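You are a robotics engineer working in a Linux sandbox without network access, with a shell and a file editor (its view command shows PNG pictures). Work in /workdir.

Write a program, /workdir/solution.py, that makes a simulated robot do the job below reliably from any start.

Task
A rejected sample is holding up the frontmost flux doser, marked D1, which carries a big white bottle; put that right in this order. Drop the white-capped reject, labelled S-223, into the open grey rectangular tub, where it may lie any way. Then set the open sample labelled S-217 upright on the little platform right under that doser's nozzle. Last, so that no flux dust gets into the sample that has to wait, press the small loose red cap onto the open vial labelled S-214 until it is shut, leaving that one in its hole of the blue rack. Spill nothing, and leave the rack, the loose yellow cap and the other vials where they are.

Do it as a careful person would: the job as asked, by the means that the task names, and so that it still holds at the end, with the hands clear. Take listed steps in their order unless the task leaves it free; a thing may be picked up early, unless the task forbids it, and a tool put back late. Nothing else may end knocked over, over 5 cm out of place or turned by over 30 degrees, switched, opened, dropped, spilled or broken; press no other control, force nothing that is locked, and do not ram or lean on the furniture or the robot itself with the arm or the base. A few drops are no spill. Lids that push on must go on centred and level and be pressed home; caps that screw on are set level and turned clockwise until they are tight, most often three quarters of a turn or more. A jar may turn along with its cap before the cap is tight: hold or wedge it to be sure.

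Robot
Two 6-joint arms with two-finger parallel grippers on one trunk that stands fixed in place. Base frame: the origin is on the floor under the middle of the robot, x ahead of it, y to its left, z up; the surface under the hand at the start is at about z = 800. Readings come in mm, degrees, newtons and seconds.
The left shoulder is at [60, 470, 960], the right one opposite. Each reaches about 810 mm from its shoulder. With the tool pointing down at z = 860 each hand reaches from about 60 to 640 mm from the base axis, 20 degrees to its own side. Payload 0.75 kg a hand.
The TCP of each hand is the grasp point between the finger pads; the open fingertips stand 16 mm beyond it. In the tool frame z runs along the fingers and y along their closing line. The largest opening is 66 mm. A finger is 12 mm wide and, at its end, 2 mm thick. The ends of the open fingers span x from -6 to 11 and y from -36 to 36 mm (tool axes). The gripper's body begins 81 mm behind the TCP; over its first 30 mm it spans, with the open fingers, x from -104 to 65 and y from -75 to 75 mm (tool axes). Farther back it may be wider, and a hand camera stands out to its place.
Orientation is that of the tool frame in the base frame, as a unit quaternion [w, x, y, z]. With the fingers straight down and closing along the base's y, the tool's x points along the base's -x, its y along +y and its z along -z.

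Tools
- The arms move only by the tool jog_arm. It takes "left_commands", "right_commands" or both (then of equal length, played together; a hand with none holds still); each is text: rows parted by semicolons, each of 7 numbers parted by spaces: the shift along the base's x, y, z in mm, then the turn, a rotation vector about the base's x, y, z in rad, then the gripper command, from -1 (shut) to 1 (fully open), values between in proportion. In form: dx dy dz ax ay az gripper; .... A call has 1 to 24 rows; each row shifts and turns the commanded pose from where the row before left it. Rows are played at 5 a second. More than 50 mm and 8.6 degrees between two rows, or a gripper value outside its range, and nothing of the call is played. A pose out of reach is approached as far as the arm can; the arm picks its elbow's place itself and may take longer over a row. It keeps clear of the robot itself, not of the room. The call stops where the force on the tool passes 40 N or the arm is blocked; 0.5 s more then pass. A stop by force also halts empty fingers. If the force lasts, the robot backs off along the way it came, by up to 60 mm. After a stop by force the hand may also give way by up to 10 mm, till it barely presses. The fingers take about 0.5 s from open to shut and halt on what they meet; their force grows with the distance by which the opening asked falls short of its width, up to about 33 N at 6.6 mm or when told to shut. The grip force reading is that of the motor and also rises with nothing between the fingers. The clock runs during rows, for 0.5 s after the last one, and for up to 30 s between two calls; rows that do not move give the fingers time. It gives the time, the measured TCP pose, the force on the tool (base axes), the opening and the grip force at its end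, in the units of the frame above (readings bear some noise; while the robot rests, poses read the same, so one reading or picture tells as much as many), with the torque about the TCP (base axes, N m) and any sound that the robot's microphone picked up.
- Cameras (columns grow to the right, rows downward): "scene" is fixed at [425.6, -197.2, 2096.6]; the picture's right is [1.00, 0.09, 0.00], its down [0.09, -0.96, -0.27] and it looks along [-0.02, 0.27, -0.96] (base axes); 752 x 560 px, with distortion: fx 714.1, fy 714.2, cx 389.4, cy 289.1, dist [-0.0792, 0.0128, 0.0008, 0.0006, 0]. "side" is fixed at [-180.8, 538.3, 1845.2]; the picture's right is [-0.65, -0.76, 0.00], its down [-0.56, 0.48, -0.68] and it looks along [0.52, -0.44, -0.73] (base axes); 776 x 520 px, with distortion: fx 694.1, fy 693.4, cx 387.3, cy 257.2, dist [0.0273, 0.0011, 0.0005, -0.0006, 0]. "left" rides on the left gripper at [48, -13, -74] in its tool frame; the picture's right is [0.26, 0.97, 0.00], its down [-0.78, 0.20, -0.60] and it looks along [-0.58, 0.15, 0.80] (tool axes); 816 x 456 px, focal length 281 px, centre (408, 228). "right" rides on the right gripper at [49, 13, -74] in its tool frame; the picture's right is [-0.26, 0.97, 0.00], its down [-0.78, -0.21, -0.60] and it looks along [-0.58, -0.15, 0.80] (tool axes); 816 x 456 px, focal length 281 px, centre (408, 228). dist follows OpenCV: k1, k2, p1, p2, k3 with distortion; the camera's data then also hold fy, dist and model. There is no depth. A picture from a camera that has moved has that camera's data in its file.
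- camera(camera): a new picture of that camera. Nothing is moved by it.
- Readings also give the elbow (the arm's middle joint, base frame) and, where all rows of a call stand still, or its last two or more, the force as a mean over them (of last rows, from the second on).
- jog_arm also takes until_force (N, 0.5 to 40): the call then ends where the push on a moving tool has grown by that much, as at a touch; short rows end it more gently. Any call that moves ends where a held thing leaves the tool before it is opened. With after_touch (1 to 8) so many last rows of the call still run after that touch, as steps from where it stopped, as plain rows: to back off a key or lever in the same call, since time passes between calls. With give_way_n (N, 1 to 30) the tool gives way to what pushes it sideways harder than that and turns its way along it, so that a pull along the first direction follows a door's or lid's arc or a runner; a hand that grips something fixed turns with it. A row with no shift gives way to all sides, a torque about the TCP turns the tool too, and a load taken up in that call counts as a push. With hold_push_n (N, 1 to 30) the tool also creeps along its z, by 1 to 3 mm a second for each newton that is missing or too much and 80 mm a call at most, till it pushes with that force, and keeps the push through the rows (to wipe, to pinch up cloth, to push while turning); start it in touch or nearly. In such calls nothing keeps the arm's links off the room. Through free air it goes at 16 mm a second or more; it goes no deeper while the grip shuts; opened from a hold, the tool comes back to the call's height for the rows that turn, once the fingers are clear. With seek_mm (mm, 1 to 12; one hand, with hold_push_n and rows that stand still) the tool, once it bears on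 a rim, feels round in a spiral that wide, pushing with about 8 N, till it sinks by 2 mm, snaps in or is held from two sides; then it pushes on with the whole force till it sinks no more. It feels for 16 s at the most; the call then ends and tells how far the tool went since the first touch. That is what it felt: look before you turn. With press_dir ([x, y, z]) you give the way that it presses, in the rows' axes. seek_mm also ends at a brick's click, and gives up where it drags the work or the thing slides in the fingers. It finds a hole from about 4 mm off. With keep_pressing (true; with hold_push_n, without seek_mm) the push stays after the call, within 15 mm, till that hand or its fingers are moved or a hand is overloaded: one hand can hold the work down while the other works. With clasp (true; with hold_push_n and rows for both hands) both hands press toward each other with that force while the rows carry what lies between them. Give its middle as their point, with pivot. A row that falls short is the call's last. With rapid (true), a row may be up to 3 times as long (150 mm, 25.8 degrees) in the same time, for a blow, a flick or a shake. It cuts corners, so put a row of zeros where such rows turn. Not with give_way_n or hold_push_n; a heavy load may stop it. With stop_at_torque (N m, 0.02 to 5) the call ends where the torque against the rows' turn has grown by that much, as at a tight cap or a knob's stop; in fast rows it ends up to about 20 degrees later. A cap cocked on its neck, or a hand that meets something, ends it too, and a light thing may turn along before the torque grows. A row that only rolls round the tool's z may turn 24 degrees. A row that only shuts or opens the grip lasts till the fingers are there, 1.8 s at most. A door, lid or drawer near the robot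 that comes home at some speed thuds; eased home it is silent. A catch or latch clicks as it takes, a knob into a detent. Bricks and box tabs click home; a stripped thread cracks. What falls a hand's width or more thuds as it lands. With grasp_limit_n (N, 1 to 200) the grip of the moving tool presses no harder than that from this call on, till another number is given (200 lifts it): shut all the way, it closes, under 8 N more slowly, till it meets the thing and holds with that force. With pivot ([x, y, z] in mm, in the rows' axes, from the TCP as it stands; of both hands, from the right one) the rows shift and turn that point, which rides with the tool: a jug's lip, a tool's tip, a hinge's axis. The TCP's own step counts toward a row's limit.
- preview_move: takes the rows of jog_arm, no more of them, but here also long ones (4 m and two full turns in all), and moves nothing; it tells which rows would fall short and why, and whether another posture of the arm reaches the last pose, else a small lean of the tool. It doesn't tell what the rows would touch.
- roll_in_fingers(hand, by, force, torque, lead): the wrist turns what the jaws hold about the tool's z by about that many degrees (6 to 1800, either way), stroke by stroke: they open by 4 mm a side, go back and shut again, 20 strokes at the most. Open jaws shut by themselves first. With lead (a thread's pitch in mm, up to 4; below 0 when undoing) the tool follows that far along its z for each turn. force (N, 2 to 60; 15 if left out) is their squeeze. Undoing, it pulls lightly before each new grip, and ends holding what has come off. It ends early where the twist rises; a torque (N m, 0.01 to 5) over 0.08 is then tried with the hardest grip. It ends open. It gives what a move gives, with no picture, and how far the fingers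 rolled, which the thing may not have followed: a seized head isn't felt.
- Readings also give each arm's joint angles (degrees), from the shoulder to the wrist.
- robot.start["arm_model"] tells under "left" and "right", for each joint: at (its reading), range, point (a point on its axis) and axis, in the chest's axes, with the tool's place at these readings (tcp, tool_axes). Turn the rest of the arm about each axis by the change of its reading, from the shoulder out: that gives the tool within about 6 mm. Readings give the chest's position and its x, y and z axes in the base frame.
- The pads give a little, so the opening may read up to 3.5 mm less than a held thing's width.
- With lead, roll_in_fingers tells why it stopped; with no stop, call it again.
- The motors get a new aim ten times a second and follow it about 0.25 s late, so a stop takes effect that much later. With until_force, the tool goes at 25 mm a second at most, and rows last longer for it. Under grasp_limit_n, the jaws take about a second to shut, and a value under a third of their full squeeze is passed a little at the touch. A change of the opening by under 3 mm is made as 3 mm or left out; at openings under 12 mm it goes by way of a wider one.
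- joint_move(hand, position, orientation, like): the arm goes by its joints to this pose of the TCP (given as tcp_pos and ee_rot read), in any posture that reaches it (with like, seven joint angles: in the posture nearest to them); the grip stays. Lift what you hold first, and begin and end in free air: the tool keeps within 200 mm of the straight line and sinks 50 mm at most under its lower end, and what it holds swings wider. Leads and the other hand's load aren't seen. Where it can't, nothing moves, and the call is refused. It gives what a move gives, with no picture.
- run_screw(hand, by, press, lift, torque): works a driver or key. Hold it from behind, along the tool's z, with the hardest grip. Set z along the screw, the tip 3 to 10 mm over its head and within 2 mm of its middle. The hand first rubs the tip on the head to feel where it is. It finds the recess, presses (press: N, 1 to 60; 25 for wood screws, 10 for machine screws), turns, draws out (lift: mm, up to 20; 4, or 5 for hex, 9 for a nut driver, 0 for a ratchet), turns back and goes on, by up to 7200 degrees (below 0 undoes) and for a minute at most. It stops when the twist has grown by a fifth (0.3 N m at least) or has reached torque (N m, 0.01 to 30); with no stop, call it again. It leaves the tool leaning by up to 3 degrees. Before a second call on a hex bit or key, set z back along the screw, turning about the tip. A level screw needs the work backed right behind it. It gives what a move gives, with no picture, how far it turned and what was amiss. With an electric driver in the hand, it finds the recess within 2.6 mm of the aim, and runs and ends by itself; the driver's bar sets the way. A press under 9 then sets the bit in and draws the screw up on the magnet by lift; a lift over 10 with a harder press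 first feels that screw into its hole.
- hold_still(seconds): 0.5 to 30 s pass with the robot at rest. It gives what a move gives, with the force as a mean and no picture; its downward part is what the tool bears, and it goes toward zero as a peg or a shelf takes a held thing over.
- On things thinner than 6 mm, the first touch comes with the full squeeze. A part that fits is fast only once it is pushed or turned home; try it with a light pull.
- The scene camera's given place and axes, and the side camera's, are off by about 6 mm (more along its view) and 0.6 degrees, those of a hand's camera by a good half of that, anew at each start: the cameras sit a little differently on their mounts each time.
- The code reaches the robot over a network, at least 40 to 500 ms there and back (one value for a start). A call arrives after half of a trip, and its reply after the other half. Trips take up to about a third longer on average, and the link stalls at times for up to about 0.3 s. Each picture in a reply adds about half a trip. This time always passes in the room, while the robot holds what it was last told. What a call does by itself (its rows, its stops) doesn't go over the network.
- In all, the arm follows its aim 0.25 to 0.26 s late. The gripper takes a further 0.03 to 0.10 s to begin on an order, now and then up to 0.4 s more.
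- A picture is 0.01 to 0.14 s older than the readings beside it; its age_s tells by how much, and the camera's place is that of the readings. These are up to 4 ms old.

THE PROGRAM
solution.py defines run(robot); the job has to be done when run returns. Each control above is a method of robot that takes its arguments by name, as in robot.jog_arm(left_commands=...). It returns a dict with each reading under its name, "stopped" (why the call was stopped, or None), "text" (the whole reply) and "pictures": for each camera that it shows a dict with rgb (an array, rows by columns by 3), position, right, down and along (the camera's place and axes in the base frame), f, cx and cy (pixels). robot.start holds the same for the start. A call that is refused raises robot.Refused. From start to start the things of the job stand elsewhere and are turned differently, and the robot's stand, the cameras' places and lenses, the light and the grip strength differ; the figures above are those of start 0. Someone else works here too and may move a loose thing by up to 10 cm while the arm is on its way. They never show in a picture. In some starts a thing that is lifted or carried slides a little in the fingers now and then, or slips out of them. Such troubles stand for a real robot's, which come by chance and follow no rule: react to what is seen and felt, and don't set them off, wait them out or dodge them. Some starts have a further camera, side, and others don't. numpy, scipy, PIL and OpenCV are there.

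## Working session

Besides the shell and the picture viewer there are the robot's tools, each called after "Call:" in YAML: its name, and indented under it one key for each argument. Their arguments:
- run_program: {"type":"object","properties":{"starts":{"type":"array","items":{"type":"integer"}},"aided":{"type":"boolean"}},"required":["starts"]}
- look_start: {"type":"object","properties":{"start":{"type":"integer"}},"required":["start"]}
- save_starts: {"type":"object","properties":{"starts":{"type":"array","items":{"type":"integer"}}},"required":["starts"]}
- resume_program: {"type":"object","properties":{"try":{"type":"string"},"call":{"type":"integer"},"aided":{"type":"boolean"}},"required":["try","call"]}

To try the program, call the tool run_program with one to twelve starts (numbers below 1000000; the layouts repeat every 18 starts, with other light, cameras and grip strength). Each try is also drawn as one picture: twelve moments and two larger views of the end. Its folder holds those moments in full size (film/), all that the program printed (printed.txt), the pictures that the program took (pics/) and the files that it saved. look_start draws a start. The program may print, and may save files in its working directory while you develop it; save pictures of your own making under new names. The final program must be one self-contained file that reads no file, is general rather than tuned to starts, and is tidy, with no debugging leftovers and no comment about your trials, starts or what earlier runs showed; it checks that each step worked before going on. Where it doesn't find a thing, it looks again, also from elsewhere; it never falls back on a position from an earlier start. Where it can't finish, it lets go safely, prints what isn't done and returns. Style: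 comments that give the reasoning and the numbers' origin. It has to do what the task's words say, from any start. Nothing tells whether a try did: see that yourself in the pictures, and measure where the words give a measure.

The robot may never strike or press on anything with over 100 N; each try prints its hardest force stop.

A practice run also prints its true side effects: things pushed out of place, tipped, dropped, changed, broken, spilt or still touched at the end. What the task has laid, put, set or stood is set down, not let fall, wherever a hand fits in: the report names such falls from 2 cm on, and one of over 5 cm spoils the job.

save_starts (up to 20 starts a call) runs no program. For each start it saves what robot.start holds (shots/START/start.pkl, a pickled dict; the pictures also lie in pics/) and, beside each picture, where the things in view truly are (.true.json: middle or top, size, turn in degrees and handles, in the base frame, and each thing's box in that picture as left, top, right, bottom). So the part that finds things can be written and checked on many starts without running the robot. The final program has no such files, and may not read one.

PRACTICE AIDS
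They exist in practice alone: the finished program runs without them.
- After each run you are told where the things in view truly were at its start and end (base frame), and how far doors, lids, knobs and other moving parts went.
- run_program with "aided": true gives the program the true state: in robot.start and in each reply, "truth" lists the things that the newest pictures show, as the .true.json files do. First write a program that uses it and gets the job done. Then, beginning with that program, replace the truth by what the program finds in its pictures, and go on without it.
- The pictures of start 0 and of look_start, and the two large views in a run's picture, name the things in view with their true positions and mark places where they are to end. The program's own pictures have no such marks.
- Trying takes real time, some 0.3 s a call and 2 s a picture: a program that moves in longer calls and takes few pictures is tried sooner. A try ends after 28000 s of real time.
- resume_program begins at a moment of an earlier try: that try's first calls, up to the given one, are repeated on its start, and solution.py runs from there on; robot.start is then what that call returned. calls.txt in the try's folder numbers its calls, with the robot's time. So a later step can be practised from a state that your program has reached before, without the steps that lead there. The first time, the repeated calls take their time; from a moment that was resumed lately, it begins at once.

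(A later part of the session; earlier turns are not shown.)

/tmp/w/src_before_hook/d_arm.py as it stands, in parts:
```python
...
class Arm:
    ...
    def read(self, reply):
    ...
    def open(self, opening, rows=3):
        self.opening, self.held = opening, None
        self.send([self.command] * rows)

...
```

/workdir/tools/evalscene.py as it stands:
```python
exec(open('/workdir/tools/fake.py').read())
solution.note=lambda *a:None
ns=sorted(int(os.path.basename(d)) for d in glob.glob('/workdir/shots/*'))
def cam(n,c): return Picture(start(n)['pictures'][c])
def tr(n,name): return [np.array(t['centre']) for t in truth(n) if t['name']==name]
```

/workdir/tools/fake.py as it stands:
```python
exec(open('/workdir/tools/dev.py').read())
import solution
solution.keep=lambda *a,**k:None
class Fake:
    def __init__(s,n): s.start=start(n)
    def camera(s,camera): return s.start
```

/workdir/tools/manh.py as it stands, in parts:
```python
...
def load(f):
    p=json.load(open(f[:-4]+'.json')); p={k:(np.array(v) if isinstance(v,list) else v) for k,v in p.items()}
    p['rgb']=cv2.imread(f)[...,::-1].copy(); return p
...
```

```bash
cd /tmp/w; ls -t *.py | head -20; ls /workdir/tools; cat /workdir/tools/margins.py | head -50
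```

```text
p4.py
st3.py
st.py
p3.py
st2.py
p2.py
box2.py
box1.py
p1.py
ea.py
s2.py
e3.py
hook_harness.py
e2.py
e1.py
capstat.py
s1.py
t11.py
sol_old.py
t10.py
ba.py
build.py
calseat.py
cams.pkl
common.py
crop.py
dev.py
evalall.py
evalscene.py
fake.py
fitcup.py
fitfinger.py
fittub.py
getfix.py
kin.py
log.py
manh.py
margins.py
mont.py
pnp.py
sh.sh
summ.py
trimlog.py
wire.py
import sys,glob,re,numpy as np
for r in sorted(glob.glob('/workdir/runs/'+sys.argv[1]+'*')):
    try: N=open(r+'/notes.txt').readlines()
    except: continue
    F=[(np.linalg.norm(np.array(m.group(2).split(),float)),m.group(1)) for l in N for m in [re.search(r'follow (\w+).* F \[([^\]]*)\]',l)] if m]
    S={}
    for l in N:
        m=re.search(r'sight (.*?) (\d\.\d\d) ',l)
        if m: S.setdefault(m.group(1),[]).append(float(m.group(2)))
    s=int(r.split('start')[1])
    print(s,'L%d'%(s%18),'F %.0f/%.0f'%tuple(max([f for f,h in F if h==k] or [0]) for k in ('left','right')),' '.join('%s:%.2f'%(k.split()[-1],min(v)) for k,v in S.items()),
      'miss',sum(' miss ' in l for l in N),'down',sum(' down [' in l for l in N),'snap',sum('snap' in l and 'heard' in l for l in N),'|',[' '.join(l.split()[1:9]) for l in N if re.search('AGAIN|stopped|REFUSED|truth moved (reject tub|small)',l)])
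```

```bash
cd /tmp/w; cat ea.py | head -70
```

```text
exec(open('/workdir/tools/evalscene.py').read())
cv2.setNumThreads(1)
c=sys.argv[2] if len(sys.argv)>2 else 'scene'
for n in [n for n in ns if n>=400000][int(sys.argv[1])::2]:
    j=Job(Fake(n)); p=j.machine.adopt(cam(n,c))
    T=truth(n); g=lambda name:[np.array(t['centre']) for t in T if t['name']==name]
    sc=find_tub(p,j.machine.bench_places(3,TUB_H,25),False)[0]
    ok=[j.spot_tub(p),j.spot_rack(p),j.spot_waiting(p),j.spot_sample(p),j.spot_cap(p)]
    err=[]
    for got,name,cond in ((j.tub,'reject tub',lambda t:1),(j.sample,'sample vial',lambda t:t[2]<833),(j.waiting,'sample vial',lambda t:833<t[2]<900)):
        t=[t for t in g(name) if cond(t)]
        err.append((got-t[0])[:2] if got is not None and t else np.array([np.nan]*2))
    err=np.array(err); sp=np.nanmax(np.linalg.norm(err-np.nanmedian(err,0),axis=1))
    if not all(ok) or sp>5 or sc<0.8: print(n,n%18,'%.2f'%sc,np.array(ok,int),err.ravel())
```

Call:
run_program:
  starts: [400026,3,3027,400023,400074,2005,400058,400031]

```text
start 400026: the program ran to its end; ended at 224 s after 98 calls; force stops 0; side effects: none; picture: runs/063_start400026/film.png
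truly, at the start (base frame, mm): rejected sample vial middle [706.0, 320.0, 1026.0], turned -90.0 degrees; reject tub middle [235.0, 190.0, 856.0], turned -91.0 degrees; sample vial middle [350.0, 179.0, 831.0], turned -144.0 degrees; first doser stand top [706.0, 320.0, 995.0], turned -90.0 degrees; sample vial middle [419.0, -172.0, 835.0], turned -90.0 degrees; front clamp shoe middle [471.0, 453.0, 1273.0], slid to -0.0 (shut 0.0, open 4.0); front mixer clamp middle [471.0, 434.0, 1268.0], turned to 0.0 degrees (shut 0.0, open 155.0); front mixer cup middle [481.0, 433.0, 1206.0], turned to 0.0 degrees (shut 0.0, open 360.0); jar lid middle [433.0, -475.0, 859.0], turned -90.0 degrees; jar lid middle [433.0, -390.0, 859.0], turned -90.0 degrees; limestone jar middle [433.0, -475.0, 831.0], turned -90.0 degrees; iron ore jar middle [433.0, -390.0, 831.0], turned -90.0 degrees; vial cap middle [419.0, -256.0, 865.0], turned -90.0 degrees; vial cap middle [350.0, -300.0, 804.0], turned -90.0 degrees; dosed sample vial middle [419.0, -256.0, 835.0], turned -90.0 degrees; sample spoon middle [468.0, -565.0, 807.0], turned 0.0 degrees
truly, at the end (base frame, mm): rejected sample vial middle [243.0, 187.0, 835.0], turned -116.0 degrees; reject tub middle [235.0, 190.0, 856.0], turned -91.0 degrees; sample vial middle [705.0, 320.0, 1026.0], turned -24.0 degrees; first doser stand top [706.0, 320.0, 995.0], turned -90.0 degrees; sample vial middle [421.0, -172.0, 835.0], turned -88.0 degrees; front mixer cup middle [481.0, 433.0, 1206.0], turned to 0.0 degrees (shut 0.0, open 360.0); front mixer clamp middle [471.0, 434.0, 1268.0], turned to 0.0 degrees (shut 0.0, open 155.0); jar lid middle [433.0, -475.0, 859.0], turned -90.0 degrees; jar lid middle [433.0, -390.0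, 859.0], turned -90.0 degrees; limestone jar middle [433.0, -475.0, 831.0], turned -90.0 degrees; iron ore jar middle [433.0, -390.0, 831.0], turned -90.0 degrees; vial cap middle [350.0, -300.0, 804.0], turned -90.0 degrees; vial cap middle [243.0, 187.0, 865.0], turned -116.0 degrees; sponge middle [448.0, -650.0, 816.0]; vial cap middle [419.0, -256.0, 865.0], turned -90.0 degrees; sample spoon middle [468.0, -565.0, 807.0], turned 0.0 degrees
truly, parts that move: front clamp shoe slides from 0 (shut) to 4 (open) mm: -0 at the start, -0 to -0 on the way, -0 at the end; front mixer clamp turns from 0 (shut) to 155 (open) degrees: 0 at the start, 0 to 0 on the way, 0 at the end; front mixer cup turns from 0 (shut) to 360 (open) degrees: 0 at the start, 0 to 0 on the way, 0 at the end; reset switch turns from 0 (shut) to 60 (open) degrees: 60 at the start, 60 to 60 on the way, 60 at the end; main switch turns from 0 (shut) to 90 (open) degrees: 90 at the start, 90 to 90 on the way, 90 at the end; extraction switch turns from 0 (shut) to 60 (open) degrees: 60 at the start, 60 to 60 on the way, 60 at the end; doser dial turns from 0 (shut) to 135 (open) degrees: 0 at the start, 0 to 0 on the way, 0 at the end; grams dial turns from 0 (shut) to 100 (open) degrees: 0 at the start, 0 to 0 on the way, 0 at the end
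Done.

start 3: the program ran to its end; ended at 219 s after 114 calls; force stops 1, the hardest at 40 N; side effects: none; picture: runs/063_start3/film.png
truly, at the start (base frame, mm): rejected sample vial middle [706.0, 220.0, 1026.0], turned -90.0 degrees; reject tub middle [350.0, -71.0, 856.0], turned -57.0 degrees; sample vial middle [401.0, 72.0, 831.0], turned -36.0 degrees; first doser stand top [706.0, 220.0, 995.0], turned -90.0 degrees; sample vial middle [546.0, -272.0, 835.0], turned -90.0 degrees; front mixer cup middle [481.0, 333.0, 1206.0], turned to 0.0 degrees (shut 0.0, open 360.0); front clamp shoe middle [471.0, 353.0, 1273.0], slid to -0.0 (shut 0.0, open 4.0); front mixer clamp middle [471.0, 334.0, 1268.0], turned to 0.0 degrees (shut 0.0, open 155.0); vial cap middle [350.0, -400.0, 804.0], turned -90.0 degrees; jar lid middle [560.0, -490.0, 859.0], turned -90.0 degrees; vial cap middle [546.0, -356.0, 865.0], turned -90.0 degrees; jar lid middle [560.0, -575.0, 859.0], turned -90.0 degrees; iron ore jar middle [560.0, -490.0, 831.0], turned -90.0 degrees; dosed sample vial middle [546.0, -356.0, 835.0], turned -90.0 degrees; limestone jar middle [560.0, -575.0, 831.0], turned -90.0 degrees; small vial rack middle [567.0, -335.0, 821.0], turned -90.0 degrees
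truly, at the end (base frame, mm): rejected sample vial middle [350.0, -73.0, 835.0], turned 158.0 degrees; reject tub middle [350.0, -71.0, 856.0], turned -57.0 degrees; sample vial middle [706.0, 221.0, 1026.0], turned 11.0 degrees; first doser stand top [706.0, 220.0, 995.0], turned -90.0 degrees; sample vial middle [546.0, -271.0, 835.0], turned -90.0 degrees; vial cap middle [350.0, -400.0, 804.0], turned -90.0 degrees; front mixer cup middle [481.0, 333.0, 1206.0], turned to 0.0 degrees (shut 0.0, open 360.0); front clamp shoe middle [471.0, 353.0, 1273.0], slid to -0.0 (shut 0.0, open 4.0); front mixer clamp middle [471.0, 334.0, 1268.0], turned to 0.0 degrees (shut 0.0, open 155.0)
truly, parts that move: front mixer cup turns from 0 (shut) to 360 (open) degrees: 0 at the start, 0 to 0 on the way, 0 at the end; front clamp shoe slides from 0 (shut) to 4 (open) mm: -0 at the start, -0 to -0 on the way, -0 at the end; front mixer clamp turns from 0 (shut) to 155 (open) degrees: 0 at the start, 0 to 0 on the way, 0 at the end; extraction switch turns from 0 (shut) to 60 (open) degrees: 60 at the start, 60 to 60 on the way, 60 at the end; reset switch turns from 0 (shut) to 60 (open) degrees: 60 at the start, 60 to 60 on the way, 60 at the end; main switch turns from 0 (shut) to 90 (open) degrees: 90 at the start, 90 to 90 on the way, 90 at the end; doser dial turns from 0 (shut) to 135 (open) degrees: 0 at the start, 0 to 0 on the way, 0 at the end; grams dial turns from 0 (shut) to 100 (open) degrees: 0 at the start, 0 to 0 on the way, 0 at the end
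Done.

start 3027: the program ran to its end; ended at 254 s after 120 calls; force stops 0; side effects: none; picture: runs/063_start3027/film.png
truly, at the start (base frame, mm): rejected sample vial middle [706.0, 220.0, 1026.0], turned -90.0 degrees; reject tub middle [350.0, -71.0, 856.0], turned -57.0 degrees; sample vial middle [401.0, 72.0, 831.0], turned -36.0 degrees; first doser stand top [706.0, 220.0, 995.0], turned -90.0 degrees; sample vial middle [546.0, -272.0, 835.0], turned -90.0 degrees; front mixer cup middle [482.0, 333.0, 1206.0], turned to 0.0 degrees (shut 0.0, open 360.0); front clamp shoe middle [471.0, 353.0, 1273.0], slid to -0.0 (shut 0.0, open 4.0); front mixer clamp middle [471.0, 334.0, 1268.0], turned to 0.0 degrees (shut 0.0, open 155.0); vial cap middle [350.0, -170.0, 804.0], turned -90.0 degrees; rear mixer button middle [529.0, -174.0, 856.0], slid to -0.0 (shut 0.0, open 4.0); front mixer button middle [529.0, -126.0, 856.0], slid to -0.0 (shut 0.0, open 4.0); dose button middle [529.0, -78.0, 856.0], slid to -0.0 (shut 0.0, open 4.0)
truly, at the end (base frame, mm): rejected sample vial middle [349.0, -70.0, 835.0], turned 159.0 degrees; reject tub middle [350.0, -71.0, 856.0], turned -57.0 degrees; sample vial middle [705.0, 221.0, 1026.0], turned 3.0 degrees; first doser stand top [706.0, 220.0, 995.0], turned -90.0 degrees; sample vial middle [546.0, -270.0, 835.0], turned -89.0 degrees; vial cap middle [350.0, -400.0, 804.0], turned -90.0 degrees; front mixer cup middle [482.0, 333.0, 1206.0], turned to 0.0 degrees (shut 0.0, open 360.0); front clamp shoe middle [471.0, 353.0, 1273.0], slid to -0.0 (shut 0.0, open 4.0); front mixer clamp middle [471.0, 334.0, 1268.0], turned to 0.0 degrees (shut 0.0, open 155.0)
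truly, parts that move: front mixer cup turns from 0 (shut) to 360 (open) degrees: 0 at the start, 0 to 0 on the way, 0 at the end; front clamp shoe slides from 0 (shut) to 4 (open) mm: -0 at the start, -0 to -0 on the way, -0 at the end; front mixer clamp turns from 0 (shut) to 155 (open) degrees: 0 at the start, 0 to 0 on the way, 0 at the end; rear mixer button slides from 0 (shut) to 4 (open) mm: -0 at the start, -0 to -0 on the way, -0 at the end; front mixer button slides from 0 (shut) to 4 (open) mm: -0 at the start, -0 to -0 on the way, -0 at the end; dose button slides from 0 (shut) to 4 (open) mm: -0 at the start, -0 to -0 on the way, -0 at the end; main switch turns from 0 (shut) to 90 (open) degrees: 90 at the start, 90 to 90 on the way, 90 at the end; extraction switch turns from 0 (shut) to 60 (open) degrees: 60 at the start, 60 to 60 on the way, 60 at the end
Done.

start 400023: the program ran to its end; ended at 226 s after 98 calls; force stops 0; side effects: none; picture: runs/063_start400023/film.png
truly, at the start (base frame, mm): rejected sample vial middle [706.0, 320.0, 1026.0], turned -90.0 degrees; reject tub middle [381.0, 31.0, 856.0], turned 42.0 degrees; sample vial middle [294.0, 177.0, 831.0], turned -43.0 degrees; first doser stand top [706.0, 320.0, 995.0], turned -90.0 degrees; sample vial middle [423.0, -172.0, 835.0], turned -90.0 degrees; front clamp shoe middle [471.0, 453.0, 1273.0], slid to -0.0 (shut 0.0, open 4.0); jar lid middle [437.0, -475.0, 859.0], turned -90.0 degrees; front mixer clamp middle [471.0, 434.0, 1268.0], turned to 0.0 degrees (shut 0.0, open 155.0); front mixer cup middle [481.0, 433.0, 1206.0], turned to 0.0 degrees (shut 0.0, open 360.0); jar lid middle [437.0, -390.0, 859.0], turned -90.0 degrees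; limestone jar middle [437.0, -475.0, 831.0], turned -90.0 degrees; iron ore jar middle [437.0, -390.0, 831.0], turned -90.0 degrees; vial cap middle [423.0, -256.0, 865.0], turned -90.0 degrees; vial cap middle [350.0, -300.0, 804.0], turned -90.0 degrees; dosed sample vial middle [423.0, -256.0, 835.0], turned -90.0 degrees; sample spoon middle [472.0, -565.0, 807.0], turned 0.0 degrees
truly, at the end (base frame, mm): rejected sample vial middle [383.0, 30.0, 820.0], turned 171.0 degrees; reject tub middle [381.0, 31.0, 856.0], turned 42.0 degrees; sample vial middle [707.0, 318.0, 1026.0], turned 88.0 degrees; first doser stand top [706.0, 320.0, 995.0], turned -90.0 degrees; sample vial middle [424.0, -171.0, 835.0], turned -89.0 degrees; front mixer cup middle [481.0, 433.0, 1206.0], turned to 0.0 degrees (shut 0.0, open 360.0); front clamp shoe middle [471.0, 453.0, 1273.0], slid to -0.0 (shut 0.0, open 4.0); front mixer clamp middle [471.0, 434.0, 1268.0], turned to 0.0 degrees (shut 0.0, open 155.0); jar lid middle [437.0, -475.0, 859.0], turned -90.0 degrees; jar lid middle [437.0, -390.0, 859.0], turned -90.0 degrees; limestone jar middle [437.0, -475.0, 831.0], turned -90.0 degrees; iron ore jar middle [437.0, -390.0, 831.0], turned -90.0 degrees; vial cap middle [350.0, -300.0, 804.0], turned -90.0 degrees; sponge middle [452.0, -650.0, 816.0]; vial cap middle [423.0, -256.0, 865.0], turned -90.0 degrees; sample spoon middle [472.0, -565.0, 807.0], turned 0.0 degrees
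truly, parts that move: front clamp shoe slides from 0 (shut) to 4 (open) mm: -0 at the start, -0 to -0 on the way, -0 at the end; front mixer clamp turns from 0 (shut) to 155 (open) degrees: 0 at the start, 0 to 0 on the way, 0 at the end; front mixer cup turns from 0 (shut) to 360 (open) degrees: 0 at the start, 0 to 0 on the way, 0 at the end; reset switch turns from 0 (shut) to 60 (open) degrees: 60 at the start, 60 to 60 on the way, 60 at the end; main switch turns from 0 (shut) to 90 (open) degrees: 90 at the start, 90 to 90 on the way, 90 at the end; extraction switch turns from 0 (shut) to 60 (open) degrees: 60 at the start, 60 to 60 on the way, 60 at the end; doser dial turns from 0 (shut) to 135 (open) degrees: 0 at the start, 0 to 0 on the way, 0 at the end; grams dial turns from 0 (shut) to 100 (open) degrees: 0 at the start, 0 to 0 on the way, 0 at the end
Done.

start 400074: the program ran to its end; ended at 224 s after 97 calls; force stops 0; side effects: none; picture: runs/063_start400074/film.png
truly, at the start (base frame, mm): rejected sample vial middle [706.0, 320.0, 1026.0], turned -90.0 degrees; reject tub middle [413.0, 68.0, 856.0], turned 31.0 degrees; sample vial middle [323.0, 181.0, 831.0], turned 127.0 degrees; first doser stand top [706.0, 320.0, 995.0], turned -90.0 degrees; sample vial middle [430.0, -172.0, 835.0], turned -90.0 degrees; front clamp shoe middle [471.0, 453.0, 1273.0], slid to -0.0 (shut 0.0, open 4.0); front mixer clamp middle [471.0, 434.0, 1268.0], turned to 0.0 degrees (shut 0.0, open 155.0); front mixer cup middle [481.0, 433.0, 1206.0], turned to 0.0 degrees (shut 0.0, open 360.0); jar lid middle [444.0, -475.0, 859.0], turned -90.0 degrees; jar lid middle [444.0, -390.0, 859.0], turned -90.0 degrees; limestone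 jar middle [444.0, -475.0, 831.0], turned -90.0 degrees; iron ore jar middle [444.0, -390.0, 831.0], turned -90.0 degrees; vial cap middle [430.0, -256.0, 865.0], turned -90.0 degrees; vial cap middle [350.0, -300.0, 804.0], turned -90.0 degrees; dosed sample vial middle [430.0, -256.0, 835.0], turned -90.0 degrees; sample spoon middle [479.0, -565.0, 807.0], turned 0.0 degrees
truly, at the end (base frame, mm): rejected sample vial middle [413.0, 53.0, 835.0], turned -175.0 degrees; reject tub middle [413.0, 68.0, 856.0], turned 31.0 degrees; sample vial middle [706.0, 320.0, 1026.0], turned 121.0 degrees; first doser stand top [706.0, 320.0, 995.0], turned -90.0 degrees; sample vial middle [430.0, -172.0, 835.0], turned -89.0 degrees; front mixer cup middle [481.0, 433.0, 1206.0], turned to 0.0 degrees (shut 0.0, open 360.0); front clamp shoe middle [471.0, 453.0, 1273.0], slid to -0.0 (shut 0.0, open 4.0); front mixer clamp middle [471.0, 434.0, 1268.0], turned to 0.0 degrees (shut 0.0, open 155.0); jar lid middle [444.0, -475.0, 859.0], turned -90.0 degrees; jar lid middle [444.0, -390.0, 859.0], turned -90.0 degrees; limestone jar middle [444.0, -475.0, 831.0], turned -90.0 degrees; iron ore jar middle [444.0, -390.0, 831.0], turned -90.0 degrees; vial cap middle [350.0, -300.0, 804.0], turned -90.0 degrees; vial cap middle [430.0, -256.0, 865.0], turned -90.0 degrees; sponge middle [459.0, -650.0, 816.0]; sample spoon middle [479.0, -565.0, 807.0], turned 0.0 degrees
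truly, parts that move: front clamp shoe slides from 0 (shut) to 4 (open) mm: -0 at the start, -0 to -0 on the way, -0 at the end; front mixer clamp turns from 0 (shut) to 155 (open) degrees: 0 at the start, 0 to 0 on the way, 0 at the end; front mixer cup turns from 0 (shut) to 360 (open) degrees: 0 at the start, 0 to 0 on the way, 0 at the end; reset switch turns from 0 (shut) to 60 (open) degrees: 60 at the start, 60 to 60 on the way, 60 at the end; main switch turns from 0 (shut) to 90 (open) degrees: 90 at the start, 90 to 90 on the way, 90 at the end; extraction switch turns from 0 (shut) to 60 (open) degrees: 60 at the start, 60 to 60 on the way, 60 at the end; doser dial turns from 0 (shut) to 135 (open) degrees: 0 at the start, 0 to 0 on the way, 0 at the end; grams dial turns from 0 (shut) to 100 (open) degrees: 0 at the start, 0 to 0 on the way, 0 at the end
Done.

start 2005: the program ran to its end; ended at 472 s after 216 calls; force stops 0; side effects: none; picture: runs/063_start2005/film.png
truly, at the start (base frame, mm): rejected sample vial middle [706.0, 220.0, 1026.0], turned -90.0 degrees; reject tub middle [308.0, 85.0, 856.0], turned 179.0 degrees; sample vial middle [426.0, 106.0, 831.0], turned 147.0 degrees; first doser stand top [706.0, 220.0, 995.0], turned -90.0 degrees; sample vial middle [463.0, -272.0, 835.0], turned -90.0 degrees; front mixer cup middle [481.0, 333.0, 1206.0], turned to 0.0 degrees (shut 0.0, open 360.0); front clamp shoe middle [471.0, 353.0, 1273.0], slid to -0.0 (shut 0.0, open 4.0); front mixer clamp middle [471.0, 334.0, 1268.0], turned to 0.0 degrees (shut 0.0, open 155.0); vial cap middle [350.0, -170.0, 804.0], turned -90.0 degrees; vial cap middle [463.0, -356.0, 865.0], turned -90.0 degrees; rear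 mixer button middle [529.0, -174.0, 856.0], slid to -0.0 (shut 0.0, open 4.0); front mixer button middle [529.0, -126.0, 856.0], slid to -0.0 (shut 0.0, open 4.0); dose button middle [529.0, -78.0, 856.0], slid to -0.0 (shut 0.0, open 4.0); blank vial middle [505.0, -272.0, 835.0], turned -90.0 degrees; dosed sample vial middle [463.0, -356.0, 835.0], turned -90.0 degrees; blank vial middle [505.0, -314.0, 835.0], turned -90.0 degrees
truly, at the end (base frame, mm): rejected sample vial middle [310.0, 84.0, 835.0], turned -127.0 degrees; reject tub middle [308.0, 85.0, 856.0], turned 179.0 degrees; sample vial middle [706.0, 217.0, 1026.0], turned -166.0 degrees; first doser stand top [706.0, 220.0, 995.0], turned -90.0 degrees; sample vial middle [467.0, -269.0, 835.0], turned -100.0 degrees; front mixer cup middle [481.0, 333.0, 1206.0], turned to 0.0 degrees (shut 0.0, open 360.0); front clamp shoe middle [471.0, 353.0, 1273.0], slid to -0.0 (shut 0.0, open 4.0); front mixer clamp middle [471.0, 334.0, 1268.0], turned to 0.0 degrees (shut 0.0, open 155.0); vial cap middle [350.0, -400.0, 804.0], turned -90.0 degrees; jar lid middle [477.0, -490.0, 859.0], turned -90.0 degrees; jar lid middle [477.0, -575.0, 859.0], turned -90.0 degrees; vial cap middle [464.0, -355.0, 865.0], turned -91.0 degrees; iron ore jar middle [477.0, -490.0, 831.0], turned -90.0 degrees; limestone jar middle [477.0, -575.0, 831.0], turned -90.0 degrees; dosed sample vial middle [464.0, -355.0, 835.0], turned -91.0 degrees; vial cap middle [467.0, -269.0, 865.0], turned -33.0 degrees
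truly, parts that move: front mixer cup turns from 0 (shut) to 360 (open) degrees: 0 at the start, 0 to 0 on the way, 0 at the end; front clamp shoe slides from 0 (shut) to 4 (open) mm: -0 at the start, -0 to -0 on the way, -0 at the end; front mixer clamp turns from 0 (shut) to 155 (open) degrees: 0 at the start, 0 to 0 on the way, 0 at the end; rear mixer button slides from 0 (shut) to 4 (open) mm: -0 at the start, -0 to -0 on the way, -0 at the end; front mixer button slides from 0 (shut) to 4 (open) mm: -0 at the start, -0 to -0 on the way, -0 at the end; dose button slides from 0 (shut) to 4 (open) mm: -0 at the start, -0 to -0 on the way, -0 at the end; reset switch turns from 0 (shut) to 60 (open) degrees: 60 at the start, 60 to 60 on the way, 60 at the end; extraction switch turns from 0 (shut) to 60 (open) degrees: 60 at the start, 60 to 60 on the way, 60 at the end
Done.

start 400058: the program ran to its end; ended at 234 s after 102 calls; force stops 0; side effects: none; picture: runs/063_start400058/film.png
truly, at the start (base frame, mm): rejected sample vial middle [706.0, 320.0, 1026.0], turned -90.0 degrees; reject tub middle [267.0, 64.0, 856.0], turned 127.0 degrees; sample vial middle [430.0, 193.0, 831.0], turned -99.0 degrees; first doser stand top [706.0, 320.0, 995.0], turned -90.0 degrees; sample vial middle [471.0, -172.0, 835.0], turned -90.0 degrees; front mixer clamp middle [471.0, 434.0, 1268.0], turned to 0.0 degrees (shut 0.0, open 155.0); front mixer cup middle [481.0, 433.0, 1206.0], turned to 0.0 degrees (shut 0.0, open 360.0); jar lid middle [485.0, -475.0, 859.0], turned -90.0 degrees; jar lid middle [485.0, -390.0, 859.0], turned -90.0 degrees; limestone jar middle [485.0, -475.0, 831.0], turned -90.0 degrees; iron ore jar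 middle [485.0, -390.0, 831.0], turned -90.0 degrees; vial cap middle [350.0, -300.0, 804.0], turned -90.0 degrees; vial cap middle [471.0, -256.0, 865.0], turned -90.0 degrees; dosed sample vial middle [471.0, -256.0, 835.0], turned -90.0 degrees; sponge middle [500.0, -650.0, 816.0]; sample spoon middle [520.0, -565.0, 807.0], turned 0.0 degrees
truly, at the end (base frame, mm): rejected sample vial middle [268.0, 63.0, 835.0], turned -132.0 degrees; reject tub middle [267.0, 64.0, 856.0], turned 127.0 degrees; sample vial middle [707.0, 320.0, 1026.0], turned -82.0 degrees; first doser stand top [706.0, 320.0, 995.0], turned -90.0 degrees; sample vial middle [472.0, -171.0, 835.0], turned -90.0 degrees; front mixer cup middle [481.0, 433.0, 1206.0], turned to 0.0 degrees (shut 0.0, open 360.0); front mixer clamp middle [471.0, 434.0, 1268.0], turned to 0.0 degrees (shut 0.0, open 155.0); jar lid middle [485.0, -475.0, 859.0], turned -90.0 degrees; vial cap middle [350.0, -300.0, 804.0], turned -90.0 degrees; jar lid middle [485.0, -390.0, 859.0], turned -90.0 degrees; limestone jar middle [485.0, -475.0, 831.0], turned -90.0 degrees; iron ore jar middle [485.0, -390.0, 831.0], turned -90.0 degrees; vial cap middle [471.0, -256.0, 865.0], turned -90.0 degrees
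truly, parts that move: front mixer clamp turns from 0 (shut) to 155 (open) degrees: 0 at the start, 0 to 0 on the way, 0 at the end; front mixer cup turns from 0 (shut) to 360 (open) degrees: 0 at the start, 0 to 0 on the way, 0 at the end; main switch turns from 0 (shut) to 90 (open) degrees: 90 at the start, 90 to 90 on the way, 90 at the end; extraction switch turns from 0 (shut) to 60 (open) degrees: 60 at the start, 60 to 60 on the way, 60 at the end; reset switch turns from 0 (shut) to 60 (open) degrees: 60 at the start, 60 to 60 on the way, 60 at the end; doser dial turns from 0 (shut) to 135 (open) degrees: 0 at the start, 0 to 0 on the way, 0 at the end; grams dial turns from 0 (shut) to 100 (open) degrees: 0 at the start, 0 to 0 on the way, 0 at the end; dose button slides from 0 (shut) to 4 (open) mm: -0 at the start, -0 to -0 on the way, -0 at the end
Done.

start 400031: the program ran to its end; ended at 290 s after 125 calls; force stops 0; side effects: none; picture: runs/063_start400031/film.png
truly, at the start (base frame, mm): rejected sample vial middle [706.0, 220.0, 1026.0], turned -90.0 degrees; reject tub middle [297.0, -37.0, 856.0], turned 2.0 degrees; sample vial middle [360.0, 84.0, 831.0], turned 149.0 degrees; first doser stand top [706.0, 220.0, 995.0], turned -90.0 degrees; sample vial middle [471.0, -272.0, 835.0], turned -90.0 degrees; front mixer cup middle [481.0, 333.0, 1206.0], turned to 0.0 degrees (shut 0.0, open 360.0); front clamp shoe middle [471.0, 353.0, 1273.0], slid to -0.0 (shut 0.0, open 4.0); front mixer clamp middle [471.0, 334.0, 1268.0], turned to 0.0 degrees (shut 0.0, open 155.0); vial cap middle [350.0, -170.0, 804.0], turned -90.0 degrees; vial cap middle [471.0, -356.0, 865.0], turned -90.0 degrees; rear mixer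 button middle [529.0, -174.0, 856.0], slid to -0.0 (shut 0.0, open 4.0); front mixer button middle [529.0, -126.0, 856.0], slid to -0.0 (shut 0.0, open 4.0); dose button middle [529.0, -78.0, 856.0], slid to -0.0 (shut 0.0, open 4.0); blank vial middle [513.0, -272.0, 835.0], turned -90.0 degrees; dosed sample vial middle [471.0, -356.0, 835.0], turned -90.0 degrees; grams dial middle [529.0, -22.0, 860.0], turned to 0.0 degrees (shut 0.0, open 100.0)
truly, at the end (base frame, mm): rejected sample vial middle [294.0, -23.0, 835.0], turned 147.0 degrees; reject tub middle [297.0, -37.0, 856.0], turned 2.0 degrees; sample vial middle [704.0, 219.0, 1026.0], turned -122.0 degrees; first doser stand top [706.0, 220.0, 995.0], turned -90.0 degrees; sample vial middle [472.0, -272.0, 835.0], turned -90.0 degrees; front mixer cup middle [481.0, 333.0, 1206.0], turned to 0.0 degrees (shut 0.0, open 360.0); front clamp shoe middle [471.0, 353.0, 1273.0], slid to -0.0 (shut 0.0, open 4.0); front mixer clamp middle [471.0, 334.0, 1268.0], turned to 0.0 degrees (shut 0.0, open 155.0); vial cap middle [350.0, -400.0, 804.0], turned -90.0 degrees; jar lid middle [485.0, -490.0, 859.0], turned -90.0 degrees; jar lid middle [485.0, -575.0, 859.0], turned -90.0 degrees; vial cap middle [471.0, -356.0, 865.0], turned -90.0 degrees; iron ore jar middle [485.0, -490.0, 831.0], turned -90.0 degrees; limestone jar middle [485.0, -575.0, 831.0], turned -90.0 degrees; dosed sample vial middle [471.0, -356.0, 835.0], turned -90.0 degrees; vial cap middle [472.0, -272.0, 865.0], turned -138.0 degrees
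truly, parts that move: front mixer cup turns from 0 (shut) to 360 (open) degrees: 0 at the start, 0 to 0 on the way, 0 at the end; front clamp shoe slides from 0 (shut) to 4 (open) mm: -0 at the start, -0 to -0 on the way, -0 at the end; front mixer clamp turns from 0 (shut) to 155 (open) degrees: 0 at the start, 0 to 0 on the way, 0 at the end; rear mixer button slides from 0 (shut) to 4 (open) mm: -0 at the start, -0 to -0 on the way, -0 at the end; front mixer button slides from 0 (shut) to 4 (open) mm: -0 at the start, -0 to -0 on the way, -0 at the end; dose button slides from 0 (shut) to 4 (open) mm: -0 at the start, -0 to -0 on the way, -0 at the end; grams dial turns from 0 (shut) to 100 (open) degrees: 0 at the start, 0 to 0 on the way, 0 at the end; reset switch turns from 0 (shut) to 60 (open) degrees: 60 at the start, 60 to 60 on the way, 60 at the end
Done.
```

```bash
cd /workdir; python3 tools/margins.py 063 | cut -c1-420; grep -n "stopped" runs/063_start3/notes.txt | cut -c1-200; grep -nE "AGAIN|watch|cap lies|set down|cap plan|press|heard|cap in hand|settled| down |hooked|gauge|survey" runs/063_start2005/notes.txt | awk -F: '$1>200' | cut -c1-190
```

```text
2005 L7 F 35/25 D1:0.58 tub:0.78 S-217:0.92 rack:0.78 cap:1.00 S-214:0.62 miss 3 down 6 snap 1 | ['AGAIN the cap lies askew 50.00 35.90', 'AGAIN the cap lies askew 50.00 35.70']
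3 L3 F 36/19 D1:0.54 tub:0.81 S-217:0.88 rack:0.99 cap:1.00 S-214:0.77 miss 5 down 1 snap 1 | ['stopped stopped in row 5 (left hand): the', 'AGAIN stopped in row 5 (left hand): the']
3027 L3 F 36/18 D1:0.44 tub:0.74 S-217:0.82 rack:0.95 cap:1.00 S-214:0.71 miss 5 down 1 snap 1 | ['AGAIN the tub is not seen under the']
400023 L9 F 24/18 D1:0.60 tub:0.76 S-217:0.88 rack:0.98 cap:1.00 S-214:0.75 miss 3 down 1 snap 1 | []
400026 L12 F 21/18 D1:0.67 tub:0.86 S-217:0.85 rack:0.79 cap:0.90 S-214:0.74 miss 3 down 1 snap 1 | []
400031 L17 F 32/17 D1:0.60 tub:0.79 S-217:0.93 rack:0.93 cap:1.00 S-214:0.60 miss 6 down 1 snap 1 | ['AGAIN the tub is not seen under the']
400058 L8 F 21/18 D1:0.48 tub:0.71 S-217:0.45 rack:0.99 cap:1.00 S-214:0.66 miss 3 down 1 snap 1 | []
400074 L6 F 24/20 D1:0.58 tub:0.73 S-217:0.59 rack:0.94 cap:1.00 S-214:0.71 miss 3 down 1 snap 1 | []
95:100 stopped stopped in row 5 (left hand): the force on the tool passed its limit at 40 N (the readings are from after the stop); the commanded pose is now the measured one []
97:100 AGAIN stopped in row 5 (left hand): the force on the tool passed its limit at 40 N (the readings are from after the stop); the commanded pose is now the measured one 28.80 65.90
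202:245   cap lies 0.85 [ 1.3 -0.   2.5] 
205:255 AGAIN the cap lies askew 50.00 35.90
207:259 set down [ 373.8 -277.1  817.6  -20.    63.8]
213:278 survey: missing [] tub [297.3  84.9 912. ] -1.50 sample [349.2 229.  862. ] cap [ 383.1 -275.7  807.8] waiting [ 455.7 -270.5  866. ]
221:286 cap plan 29.77 [ 380.6 -274.8  818.4  -20.    65. ]
239:308   cap in hand [ 2.2  0.  10.2] 0.96 [ 2.5  0.4 11. ] F [-2.9 -2.8 -1.2]
244:312   watch 0.70 slid -0.1 [-0.3  0.1  0.4]
248:314   watch 0.87 slid 0.1 [ 0.2 -0.6 -0.4]
252:317   watch 0.71 slid -0.1 [ 1.2  0.1 -0.8]
256:320   watch 0.85 slid 0.2 [ 2.7 -0.7 -1.9]
268:328   gauge 0.77 top [-1.2 -1.2  2.5] lean 1.64
273:339  settled [-3.7 -3.7 10.2]  
275:341  down [-3.4 -5.2 -0.2]  
277:344  hooked [ 1.4  0.6 -0.9]  
281:350   cap lies 0.92 [0.6 1.8 2.5] 
284:360 AGAIN the cap lies askew 50.00 35.70
286:364 set down [ 373.8 -277.1  817.6  -20.    64.2]
292:383 survey: missing [] tub [297.3  84.9 912. ] -1.50 sample [349.2 229.  862. ] cap [ 385.9 -275.5  807.8] waiting [ 457.4 -267.6  866. ]
300:391 cap plan 31.21 [ 383.3 -274.8  818.4  -15.    65. ]
316:412   cap in hand [2.8 0.  9.3] 0.99 [ 2.7  0.9 11.4] F [-2.8 -1.4 -0.2]
321:416   watch 0.74 slid 0.4 [-0.1 -0.5 -0.5]
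325:419   watch 0.76 slid 0.9 [ 0.3 -0.8 -1.2]
329:421   watch 0.67 slid 0.4 [ 0.4 -0.6 -0.7]
333:424   watch 0.93 slid 0.2 [ 2.5 -0.7 -1.7]
345:433   gauge 0.79 top [-0.6 -1.6  2.4] lean 1.17
348:436  settled [-2.9 -4.7 10.7]  
350:438  down [-4.2 -4.7 -1.7]  
352:441  hooked [ 0.5  0.1 -0.7]  
354:443  hooked [ 2.4  1.4 -0.9]  
358:448   cap lies 0.90 [ 0.1 -0.3  0.8] 
361:455     press 10 F [ 6.7  1.  10.6] drift [-0.1 -0.2 -0.6] False 
362:456     press 14 F [ 0.  -1.1 12.5] drift [-0.2 -0.2 -0.7] False 
363:458     press 18 F [-3.8 -3.  14.4] drift [-0.5 -0.7 -1. ] False 
364:459   !! heard: snap
365:459     press 22 F [-1.9 -0.6 22.1] drift [-1.  -0.3 -2.1] True 
369:465   cap lies 0.90 [ 0.9  0.8 -0.4] 
```

```bash
cd /workdir; ls runs/063_start2005/*see_cap_on* runs/063_start2005/*lay_cap*; sed -n 176,204p runs/063_start2005/notes.txt | cut -c1-200; cat > /tmp/w/v1.py <<'EOF'
exec(open('/workdir/tools/evalscene.py').read())
import pickle,glob,sys
tiles=[]
for f in sorted(glob.glob(sys.argv[1])):
    d=pickle.load(open(f,'rb')); rgb=cv2.imdecode(d['jpg'],1)
    m=(rgb[...,0].astype(int)-rgb[...,1:].max(2))>50
    n,lab,st,c=cv2.connectedComponentsWithStats(m.astype(np.uint8))
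    k=1+np.argmin([np.hypot(*(c[i]-[408,260]))-0.1*min(st[i,4],2000) for i in range(1,n)]); u,v=c[k]
    R=75;Z=2.5
    M=np.array([[Z,0,-Z*(u-R)],[0,Z,-Z*(v-R)]])
    tiles.append(cv2.warpAffine(rgb,M,(int(2*R*Z),int(2*R*Z)),flags=cv2.INTER_CUBIC))
while len(tiles)%4: tiles.append(0*tiles[0])
cv2.imwrite('/workdir/view/a.png',np.vstack([np.hstack(tiles[i:i+4]) for i in range(0,len(tiles),4)])[...,::-1])
EOF
python3 /tmp/w/v1.py 'runs/063_start2005/*see_cap_on*'
```

```text
runs/063_start2005/k030_lay_cap_on.pkl
runs/063_start2005/k031_lay_cap_on.pkl
runs/063_start2005/k032_see_cap_on.pkl
runs/063_start2005/k042_lay_cap_on.pkl
runs/063_start2005/k043_lay_cap_on.pkl
runs/063_start2005/k044_see_cap_on.pkl
runs/063_start2005/k054_lay_cap_on.pkl
runs/063_start2005/k055_lay_cap_on.pkl
runs/063_start2005/k056_see_cap_on.pkl
runs/063_start2005/k057_see_cap_on.pkl
223     follow right [ 405.  -230.   925.3   25.9   64.9] err [-0.1  2.2  3.3] F [ 3.8  3.8 -6.6] gap 35.70
223     turn [-0.1  0.1 -0.2]
223   picture 29 cap_has_slid
223   watch 0.96 slid 0.2 [ 1.5 -0.7 -1.1]
226     follow right [ 438.4 -260.   944.7   39.    64.8] err [ 0.1 -0.4 -0.8] F [-15.5  -5.1  -3.2] gap 35.70
228     follow right [ 451.2 -273.2  930.1   45.    64.8] err [ 1.1 -1.   0.6] F [-12.5  -3.8  -0.2] gap 35.70
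228     turn [-0.2 -0.1  0. ]
228   picture 30 lay_cap_on
228   sight S-214 0.93 [0.7 1.7 1.5] reach 20
228     fix [0.7 1.7 1.5] errors [  0.4  -0.3   0.2  -0.1  -1.5  -0.4 -13.1  -0.1  -1.9   0.    0.    0.1]
232     follow right [ 445.  -279.4  909.3   45.    54.8] err [-0.   0.2  0.7] F [16.3  4.9 -3.1] gap 35.70
232     turn [ 0.   0.1 -0.1]
232   picture 31 lay_cap_on
232   sight S-214 0.67 [ 1.2  0.6 -1.8] reach 12
232     fix [ 1.2  0.6 -1.8] errors [  0.4  -0.3   0.2  -0.1  -1.5  -0.3 -14.3  -0.8   0.1   0.    0.    0. ]
232   gauge 0.75 top [ 0.4 -0.3 -0.4] lean 3.29
232     held [ 2.2 -0.3 11.5] 63.84
235     follow right [ 444.7 -279.1  894.3   45.    53.8] err [-0.3 -0.5  0.4] F [2.2 0.4 6.2] gap 35.70
235  settled [-4.3 -4.4 10.4]  
237     follow right [ 444.7 -279.1  883.3   45.    53.8] err [ 1.  -0.1  1.6] F [ 1.8 -1.6  8.9] gap 35.70
237  down [-2.9 -3.9  0.6]  
240     follow right [ 450.2 -273.6  883.3   45.    53.8] err [ 1.  -0.9  0.5] F [-13.3  -5.7   4.1] gap 35.70
240  hooked [ 2.7  0.7 -0.5]  
245     follow right [ 450.9 -272.9  910.1   45.    63.8] err [-0.8 -0.4 -0.9] F [-14.6  -5.5  -0.4] gap 43.90
245     turn [-0.1 -0.1  0.3]
245   picture 32 see_cap_on
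245   cap lies 0.85 [ 1.3 -0.   2.5] 
250     follow right [ 450.6 -274.4  891.4   45.    63.8] err [-0.2  0.4 -1.5] F [-0.3 -0.1  6.8] gap 49.80
252     follow right [ 450.6 -274.4  880.4   45.    63.8] err [0.1 0.2 0.4] F [2.4 1.6 7.1] gap 49.80
```

View /workdir/view/a.png

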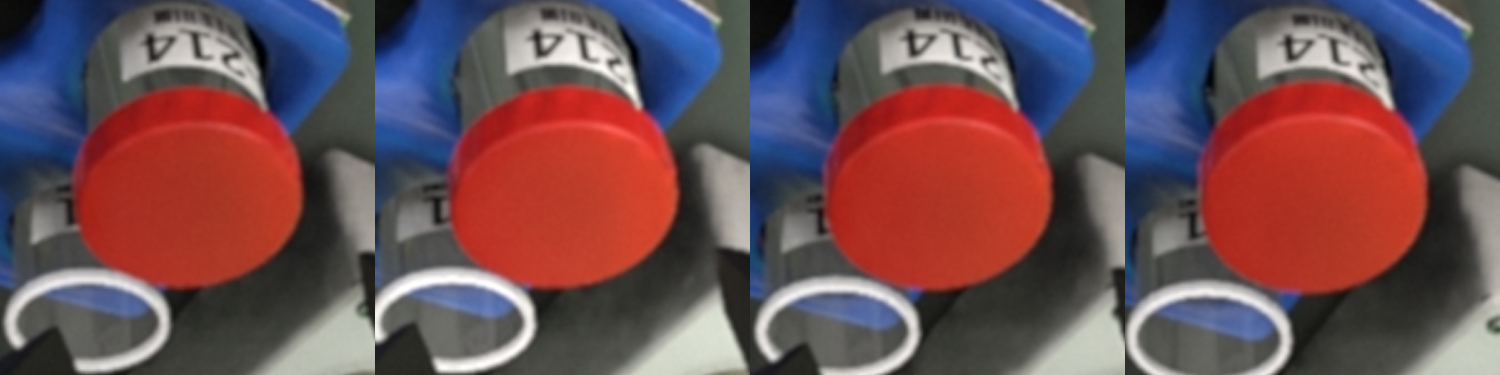

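```bash
cd /workdir; cat src/b_see.py | sed -n 95,279p; cat /tmp/w/capstat.py
```

```text
        noise = np.hypot(0.45 / length, 0.002)  # half a pixel over the edge's length
        # Vote among the turns that the readings' error allows (up to 6 degrees), then refine the winner.
        steps = np.radians(span(7.5, 1.25))
        turns = Rotation.from_rotvec(grid(steps, steps, steps)).as_matrix()
        misfit = np.abs(turns @ normals.T).min(1)
        votes = np.exp(-0.5 * (misfit / np.hypot(noise, 0.012)) ** 2) @ np.minimum(length, 80)
        turn = turns[votes.argmax()]
        for slack in (0.012, 0.008, 0.004, 0.002, 0, 0):
            n = normals @ turn.T
            axis = np.abs(n).argmin(1)
            error, slope = n[np.arange(len(n)), axis], np.cross(n, np.eye(3)[axis])
            sigma = np.hypot(noise, slack)
            weighted = slope.T / (sigma * (1 + (error / sigma / 1.5) ** 2)) ** 2
            information = weighted @ slope + np.eye(3) * 400  # known to 0.05 rad beforehand
            turn = Rotation.from_rotvec(-np.linalg.solve(information, weighted @ error)).as_matrix() @ turn
        if np.sqrt(np.diag(np.linalg.inv(information))).max() > np.radians(0.6):
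            return None
        return bench @ turn @ bench.T


# Kinds of edge: brighter inside than outside, a thin bright line, or a step either way.
STEP, RIDGE, EITHER = 0, 1, 2


class Outline:
    """Points on a thing's edges, from its origin, each with the direction out of the thing.

    How well it fits is told as the share of its points that lie on clear edges: 0.8 or more for a
    thing in plain view, less by what the fingers hide, and 0.3 to 0.55 on mere clutter.
    """

    def __init__(self, layer="grey", full=0.25):
        self.layer, self.full = layer, full  # full: the contrast of a clear edge
        self.points, self.along, self.out = np.zeros((3, 0, 3))
        self.kind, self.turn = np.zeros(0, int), np.eye(3)

    def add(self, points, along, out, kind):
        self.points = np.r_[self.points, points]
        self.along = np.r_[self.along, np.broadcast_to(along, points.shape)]
        self.out = np.r_[self.out, np.broadcast_to(out, points.shape)]
        self.kind = np.r_[self.kind, np.full(len(points), kind)]
        return self

    def line(self, a, b, out, n, kind=STEP):
        a, b = np.array(a, float), np.array(b, float)
        points = a + (b - a) * (np.arange(n)[:, None] + 0.5) / n
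        return self.add(points, (b - a) / np.linalg.norm(b - a), out, kind)

    def arc(self, radius, z, n, kind=STEP, middle=0.0, half=180.0, out=None):
        angles = middle + half * ((np.arange(n) + 0.5) * 2 / n - 1)
        radial = heading(angles)
        return self.add(radial * radius + UP * z, heading(angles + 90), radial if out is None else out, kind)

    def flanks(self, radius, z0, z1, n, eye, kind=STEP):
        """Both sides of an upright cylinder as seen from eye (given from the origin)."""
        half = np.degrees(np.arccos(min(radius / max(np.hypot(eye[0], eye[1]), 1e-6), 1)))
        for out in heading(bearing(eye) + np.array([-half, half])):
            self.line(out * radius + UP * z0, out * radius + UP * z1, out, n, kind)
        return self

    def drum(self, radius, z0, z1, n, eye):
        """The silhouette of an upright cylinder: the far edge of the end that shows, the near edge of the other."""
        level = max(np.hypot(eye[0], eye[1]), radius)
        half, up = np.degrees(np.arccos(radius / level)), UP if eye[2] > z0 else -UP
        far, near = (z1, z0) if eye[2] > z0 else (z0, z1)
        steep = abs(eye[2]) > 0.5 * level
        self.arc(radius, far, round(n * (1 - half / 180)), STEP, bearing(eye) + 180, 180 - half, None if steep else up)
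        return self.arc(radius, near, round(n * half / 180), STEP, bearing(eye), half, None if steep else -up)

    def band(self, r0, r1, z0, z1, n, eye):
        """Both edges of a ring of that section: at each point, the two corners that stand out."""
        angles = np.arange(n) * 360 / n
        radial = heading(angles)
        middle = radial * (r0 + r1) / 2 + UP * (z0 + z1) / 2
        view = middle - eye
        outward, upward = -view[:, 2:], (view * radial).sum(1, keepdims=True)
        corner = radial * np.sign(outward) * (r1 - r0) / 2 + UP * np.sign(upward) * (z1 - z0) / 2
        out = (radial * outward + UP * upward) / np.hypot(outward, upward)
        # Seen nearly edge-on, the ring closes up and only its silhouette is left.
        for side in (-1, 1) if abs(eye[2]) > 0.14 * np.linalg.norm(eye) else (np.sign(outward),):
            self.add(middle + side * corner, heading(angles + 90), side * out, STEP)
        return self

    def turned(self, turn):
        self.points, self.along, self.out = (v @ turn.T for v in (self.points, self.along, self.out))
        self.turn = turn @ self.turn
        return self

    def pixels(self, picture, place):
        """The points in the picture, and the unit normals there that point outward."""
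        points = self.points + place
        uv = picture.project(points)
        tangent = picture.project(points + self.along * 0.2) - uv
        normal = tangent[:, ::-1] * [1, -1]
        normal /= np.linalg.norm(normal, axis=1, keepdims=True) + 1e-12
        outward = ((picture.project(points + self.out * 0.2) - uv) * normal).sum(1, keepdims=True)
        return uv, np.where(outward < 0, -normal, normal)

    def response(self, picture, uv, normal, width):
        """Edge contrast at the pixels uv (..., points, 2), sampled width pixels to each side."""
        inner = picture.sample(self.layer, uv - normal * width)
        outer = picture.sample(self.layer, uv + normal * width)
        value = np.where(self.kind == EITHER, np.abs(inner - outer), inner - outer)
        if (self.kind == RIDGE).any():
            ridge = 2 * picture.sample(self.layer, uv) - inner - outer - np.abs(inner - outer) / 2
            value = np.where(self.kind == RIDGE, ridge, value)
        return np.nan_to_num(value) / self.full

    def scores(self, picture, places, width=1.8):
        """For each place, the share of the outline that the picture shows there."""
        normal = self.pixels(picture, places.mean(0))[1]
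        parts = []
        for chunk in np.array_split(places, len(places) // 4000 + 1):
            uv = picture.project(chunk[:, None] + self.points)
            parts.append(np.clip(self.response(picture, uv, normal, width), -0.5, 1).mean(1))
        return np.concatenate(parts)

    def refine(self, picture, place, free=np.eye(3), spins=(), reach=(4, 3, 2, 1.5), width=1.5):
        """Shift the outline along the free directions, and turn it about the spins, onto the
        nearest edges. Returns the share of its points that then lie on an edge, and its place."""
        place, spins = np.array(place, float), np.radians(np.reshape(spins, (-1, 3)))
        for pixels in reach:
            uv, normal = self.pixels(picture, place)
            offsets = span(pixels, 0.25)
            value = self.response(picture, uv + offsets[:, None, None] * normal, normal, width)
            best = (value * (1 - 0.3 * (offsets[:, None] / pixels) ** 2)).argmax(0)
            near = np.abs(offsets[:, None] - offsets[best]) <= 0.75
            best = np.where(near, value, -np.inf).argmax(0)
            error, strength = offsets[best], np.clip(value[best, np.arange(len(best))], 0, 1)
            moves = [*free, *(np.cross(spin, self.points) for spin in spins)]  # of 1 mm or 1 degree
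            slope = np.stack([((picture.project(self.points + place + d) - uv) * normal).sum(1) for d in moves], 1)
            step = np.zeros(len(moves))
            for scale in (pixels, pixels / 2, 0.8, 0.6):
                weighted = slope.T * strength / (1 + ((error - slope @ step) / scale) ** 2) ** 2
                step = np.linalg.solve(weighted @ slope + np.eye(len(moves)) * 0.02, weighted @ error)
            place += step[:len(free)] @ free
            self.turned(Rotation.from_rotvec(step[len(free):] @ spins).as_matrix())
        return float(np.mean(strength * (np.abs(error - slope @ step) < 1.2))), place


def peaks(places, scores, spacing, count):
    """The best places that lie at least spacing apart, as (score, place)."""
    found, scores = [], scores.copy()
    for _ in range(count):
        k = scores.argmax()
        found.append((float(scores[k]), places[k]))
        scores[np.linalg.norm(places[:, :2] - places[k, :2], axis=1) < spacing] = -1
    return found


def locate(picture, outline_from, guess, reach, rise=None):
    """(share of the outline seen, origin) of a thing within reach of the guess, and within
    rise of its height. outline_from(eye) gives its outline as seen from there."""
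    outline = outline_from(picture.pos - guess)
    view = guess + outline.points.mean(0) - picture.pos
    distance = np.linalg.norm(view)
    across = heading(bearing(view) + 90)
    frame = np.array([view / distance, across, np.cross(view / distance, across)])
    # Steps of two pixels across the view; along it, of 2 % of the distance, which changes the size as little.
    step = max(2 * distance / picture.focal[0], reach / 40)
    shifts = grid(span(reach, min(0.02 * distance, reach)), span(reach, step), span(reach, step)) @ frame
    places = guess + shifts[np.abs(shifts[:, 2]) <= (rise or reach)]
    fits = []
    for _, place in peaks(places, outline.scores(picture, places), 0.02 * distance, 4):
        for _ in range(2):
            share, place = outline_from(picture.pos - place).refine(picture, place)
        fits.append((share, place))
    return max(fits, key=lambda fit: fit[0])


def locate_leaning(picture, outline_from, guess, reach, expected, axis, lean):
    """Like locate, for a thing that may be turned from the expected turn about that axis, by up
    to `lean` degrees. Also returns the turn that takes it from upright to how it is."""
    def leaning(turn):
        return lambda eye: outline_from(turn.T @ eye).turned(turn)

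    fits = []
    for turn in Rotation.from_rotvec(np.radians(span(lean, 5))[:, None] * axis).as_matrix() @ expected:
        share, place = locate(picture, leaning(turn), guess, reach)
        for _ in range(2):
            outline = leaning(turn)(picture.pos - place)
            share, place = outline.refine(picture, place, spins=axis)
            turn = outline.turn
        fits.append((share, place, turn))
    return max(fits, key=lambda fit: fit[0])
import glob,re,sys
import numpy as np
np.set_printoptions(precision=1,suppress=True,linewidth=200)
def vec(s): return np.array([float(x) for x in s.split()])
for pre in sys.argv[1:]:
  for d in sorted(glob.glob('/workdir/runs/%s_*'%pre)):
    try: L=open(d+'/notes.txt').read().splitlines()
    except: continue
    cur={}
    for l in L:
        V=[vec(x) for x in re.findall(r'\[([-\d\. ]+)\]',l) if x.strip()]
        if 'cap in hand' in l: cur={'prior':V[0],'meas':V[1],'s':[]}
        elif 'sight S-214' in l and cur: cur['s'].append(V[0])
        elif ' gauge ' in l and 'top' in l and cur: cur['g']=V[0]; cur['gs']=l.split()[2]; cur['lean']=l.split()[-1]
        elif '   held' in l and cur: cur['held']=V[0]; cur['pitch']=l.split()[-1]
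        elif ' down [' in l and 'set' not in l and cur: cur['down']=V[0]
        elif 'cap lies' in l and 'AGAIN' not in l and cur:
            print(d.split('start')[1].rjust(6),'L%-2d'%(int(d.split('start')[1])%18),cur['prior'][::2],cur['meas'][::2],'g',cur.get('gs'),cur.get('g'),cur.get('lean'),'h',cur.get('held',np.zeros(3))[::2],'s2',cur['s'][-1],'dn',cur['down'],'lies',l.split()[3],V[0]); cur={}
```

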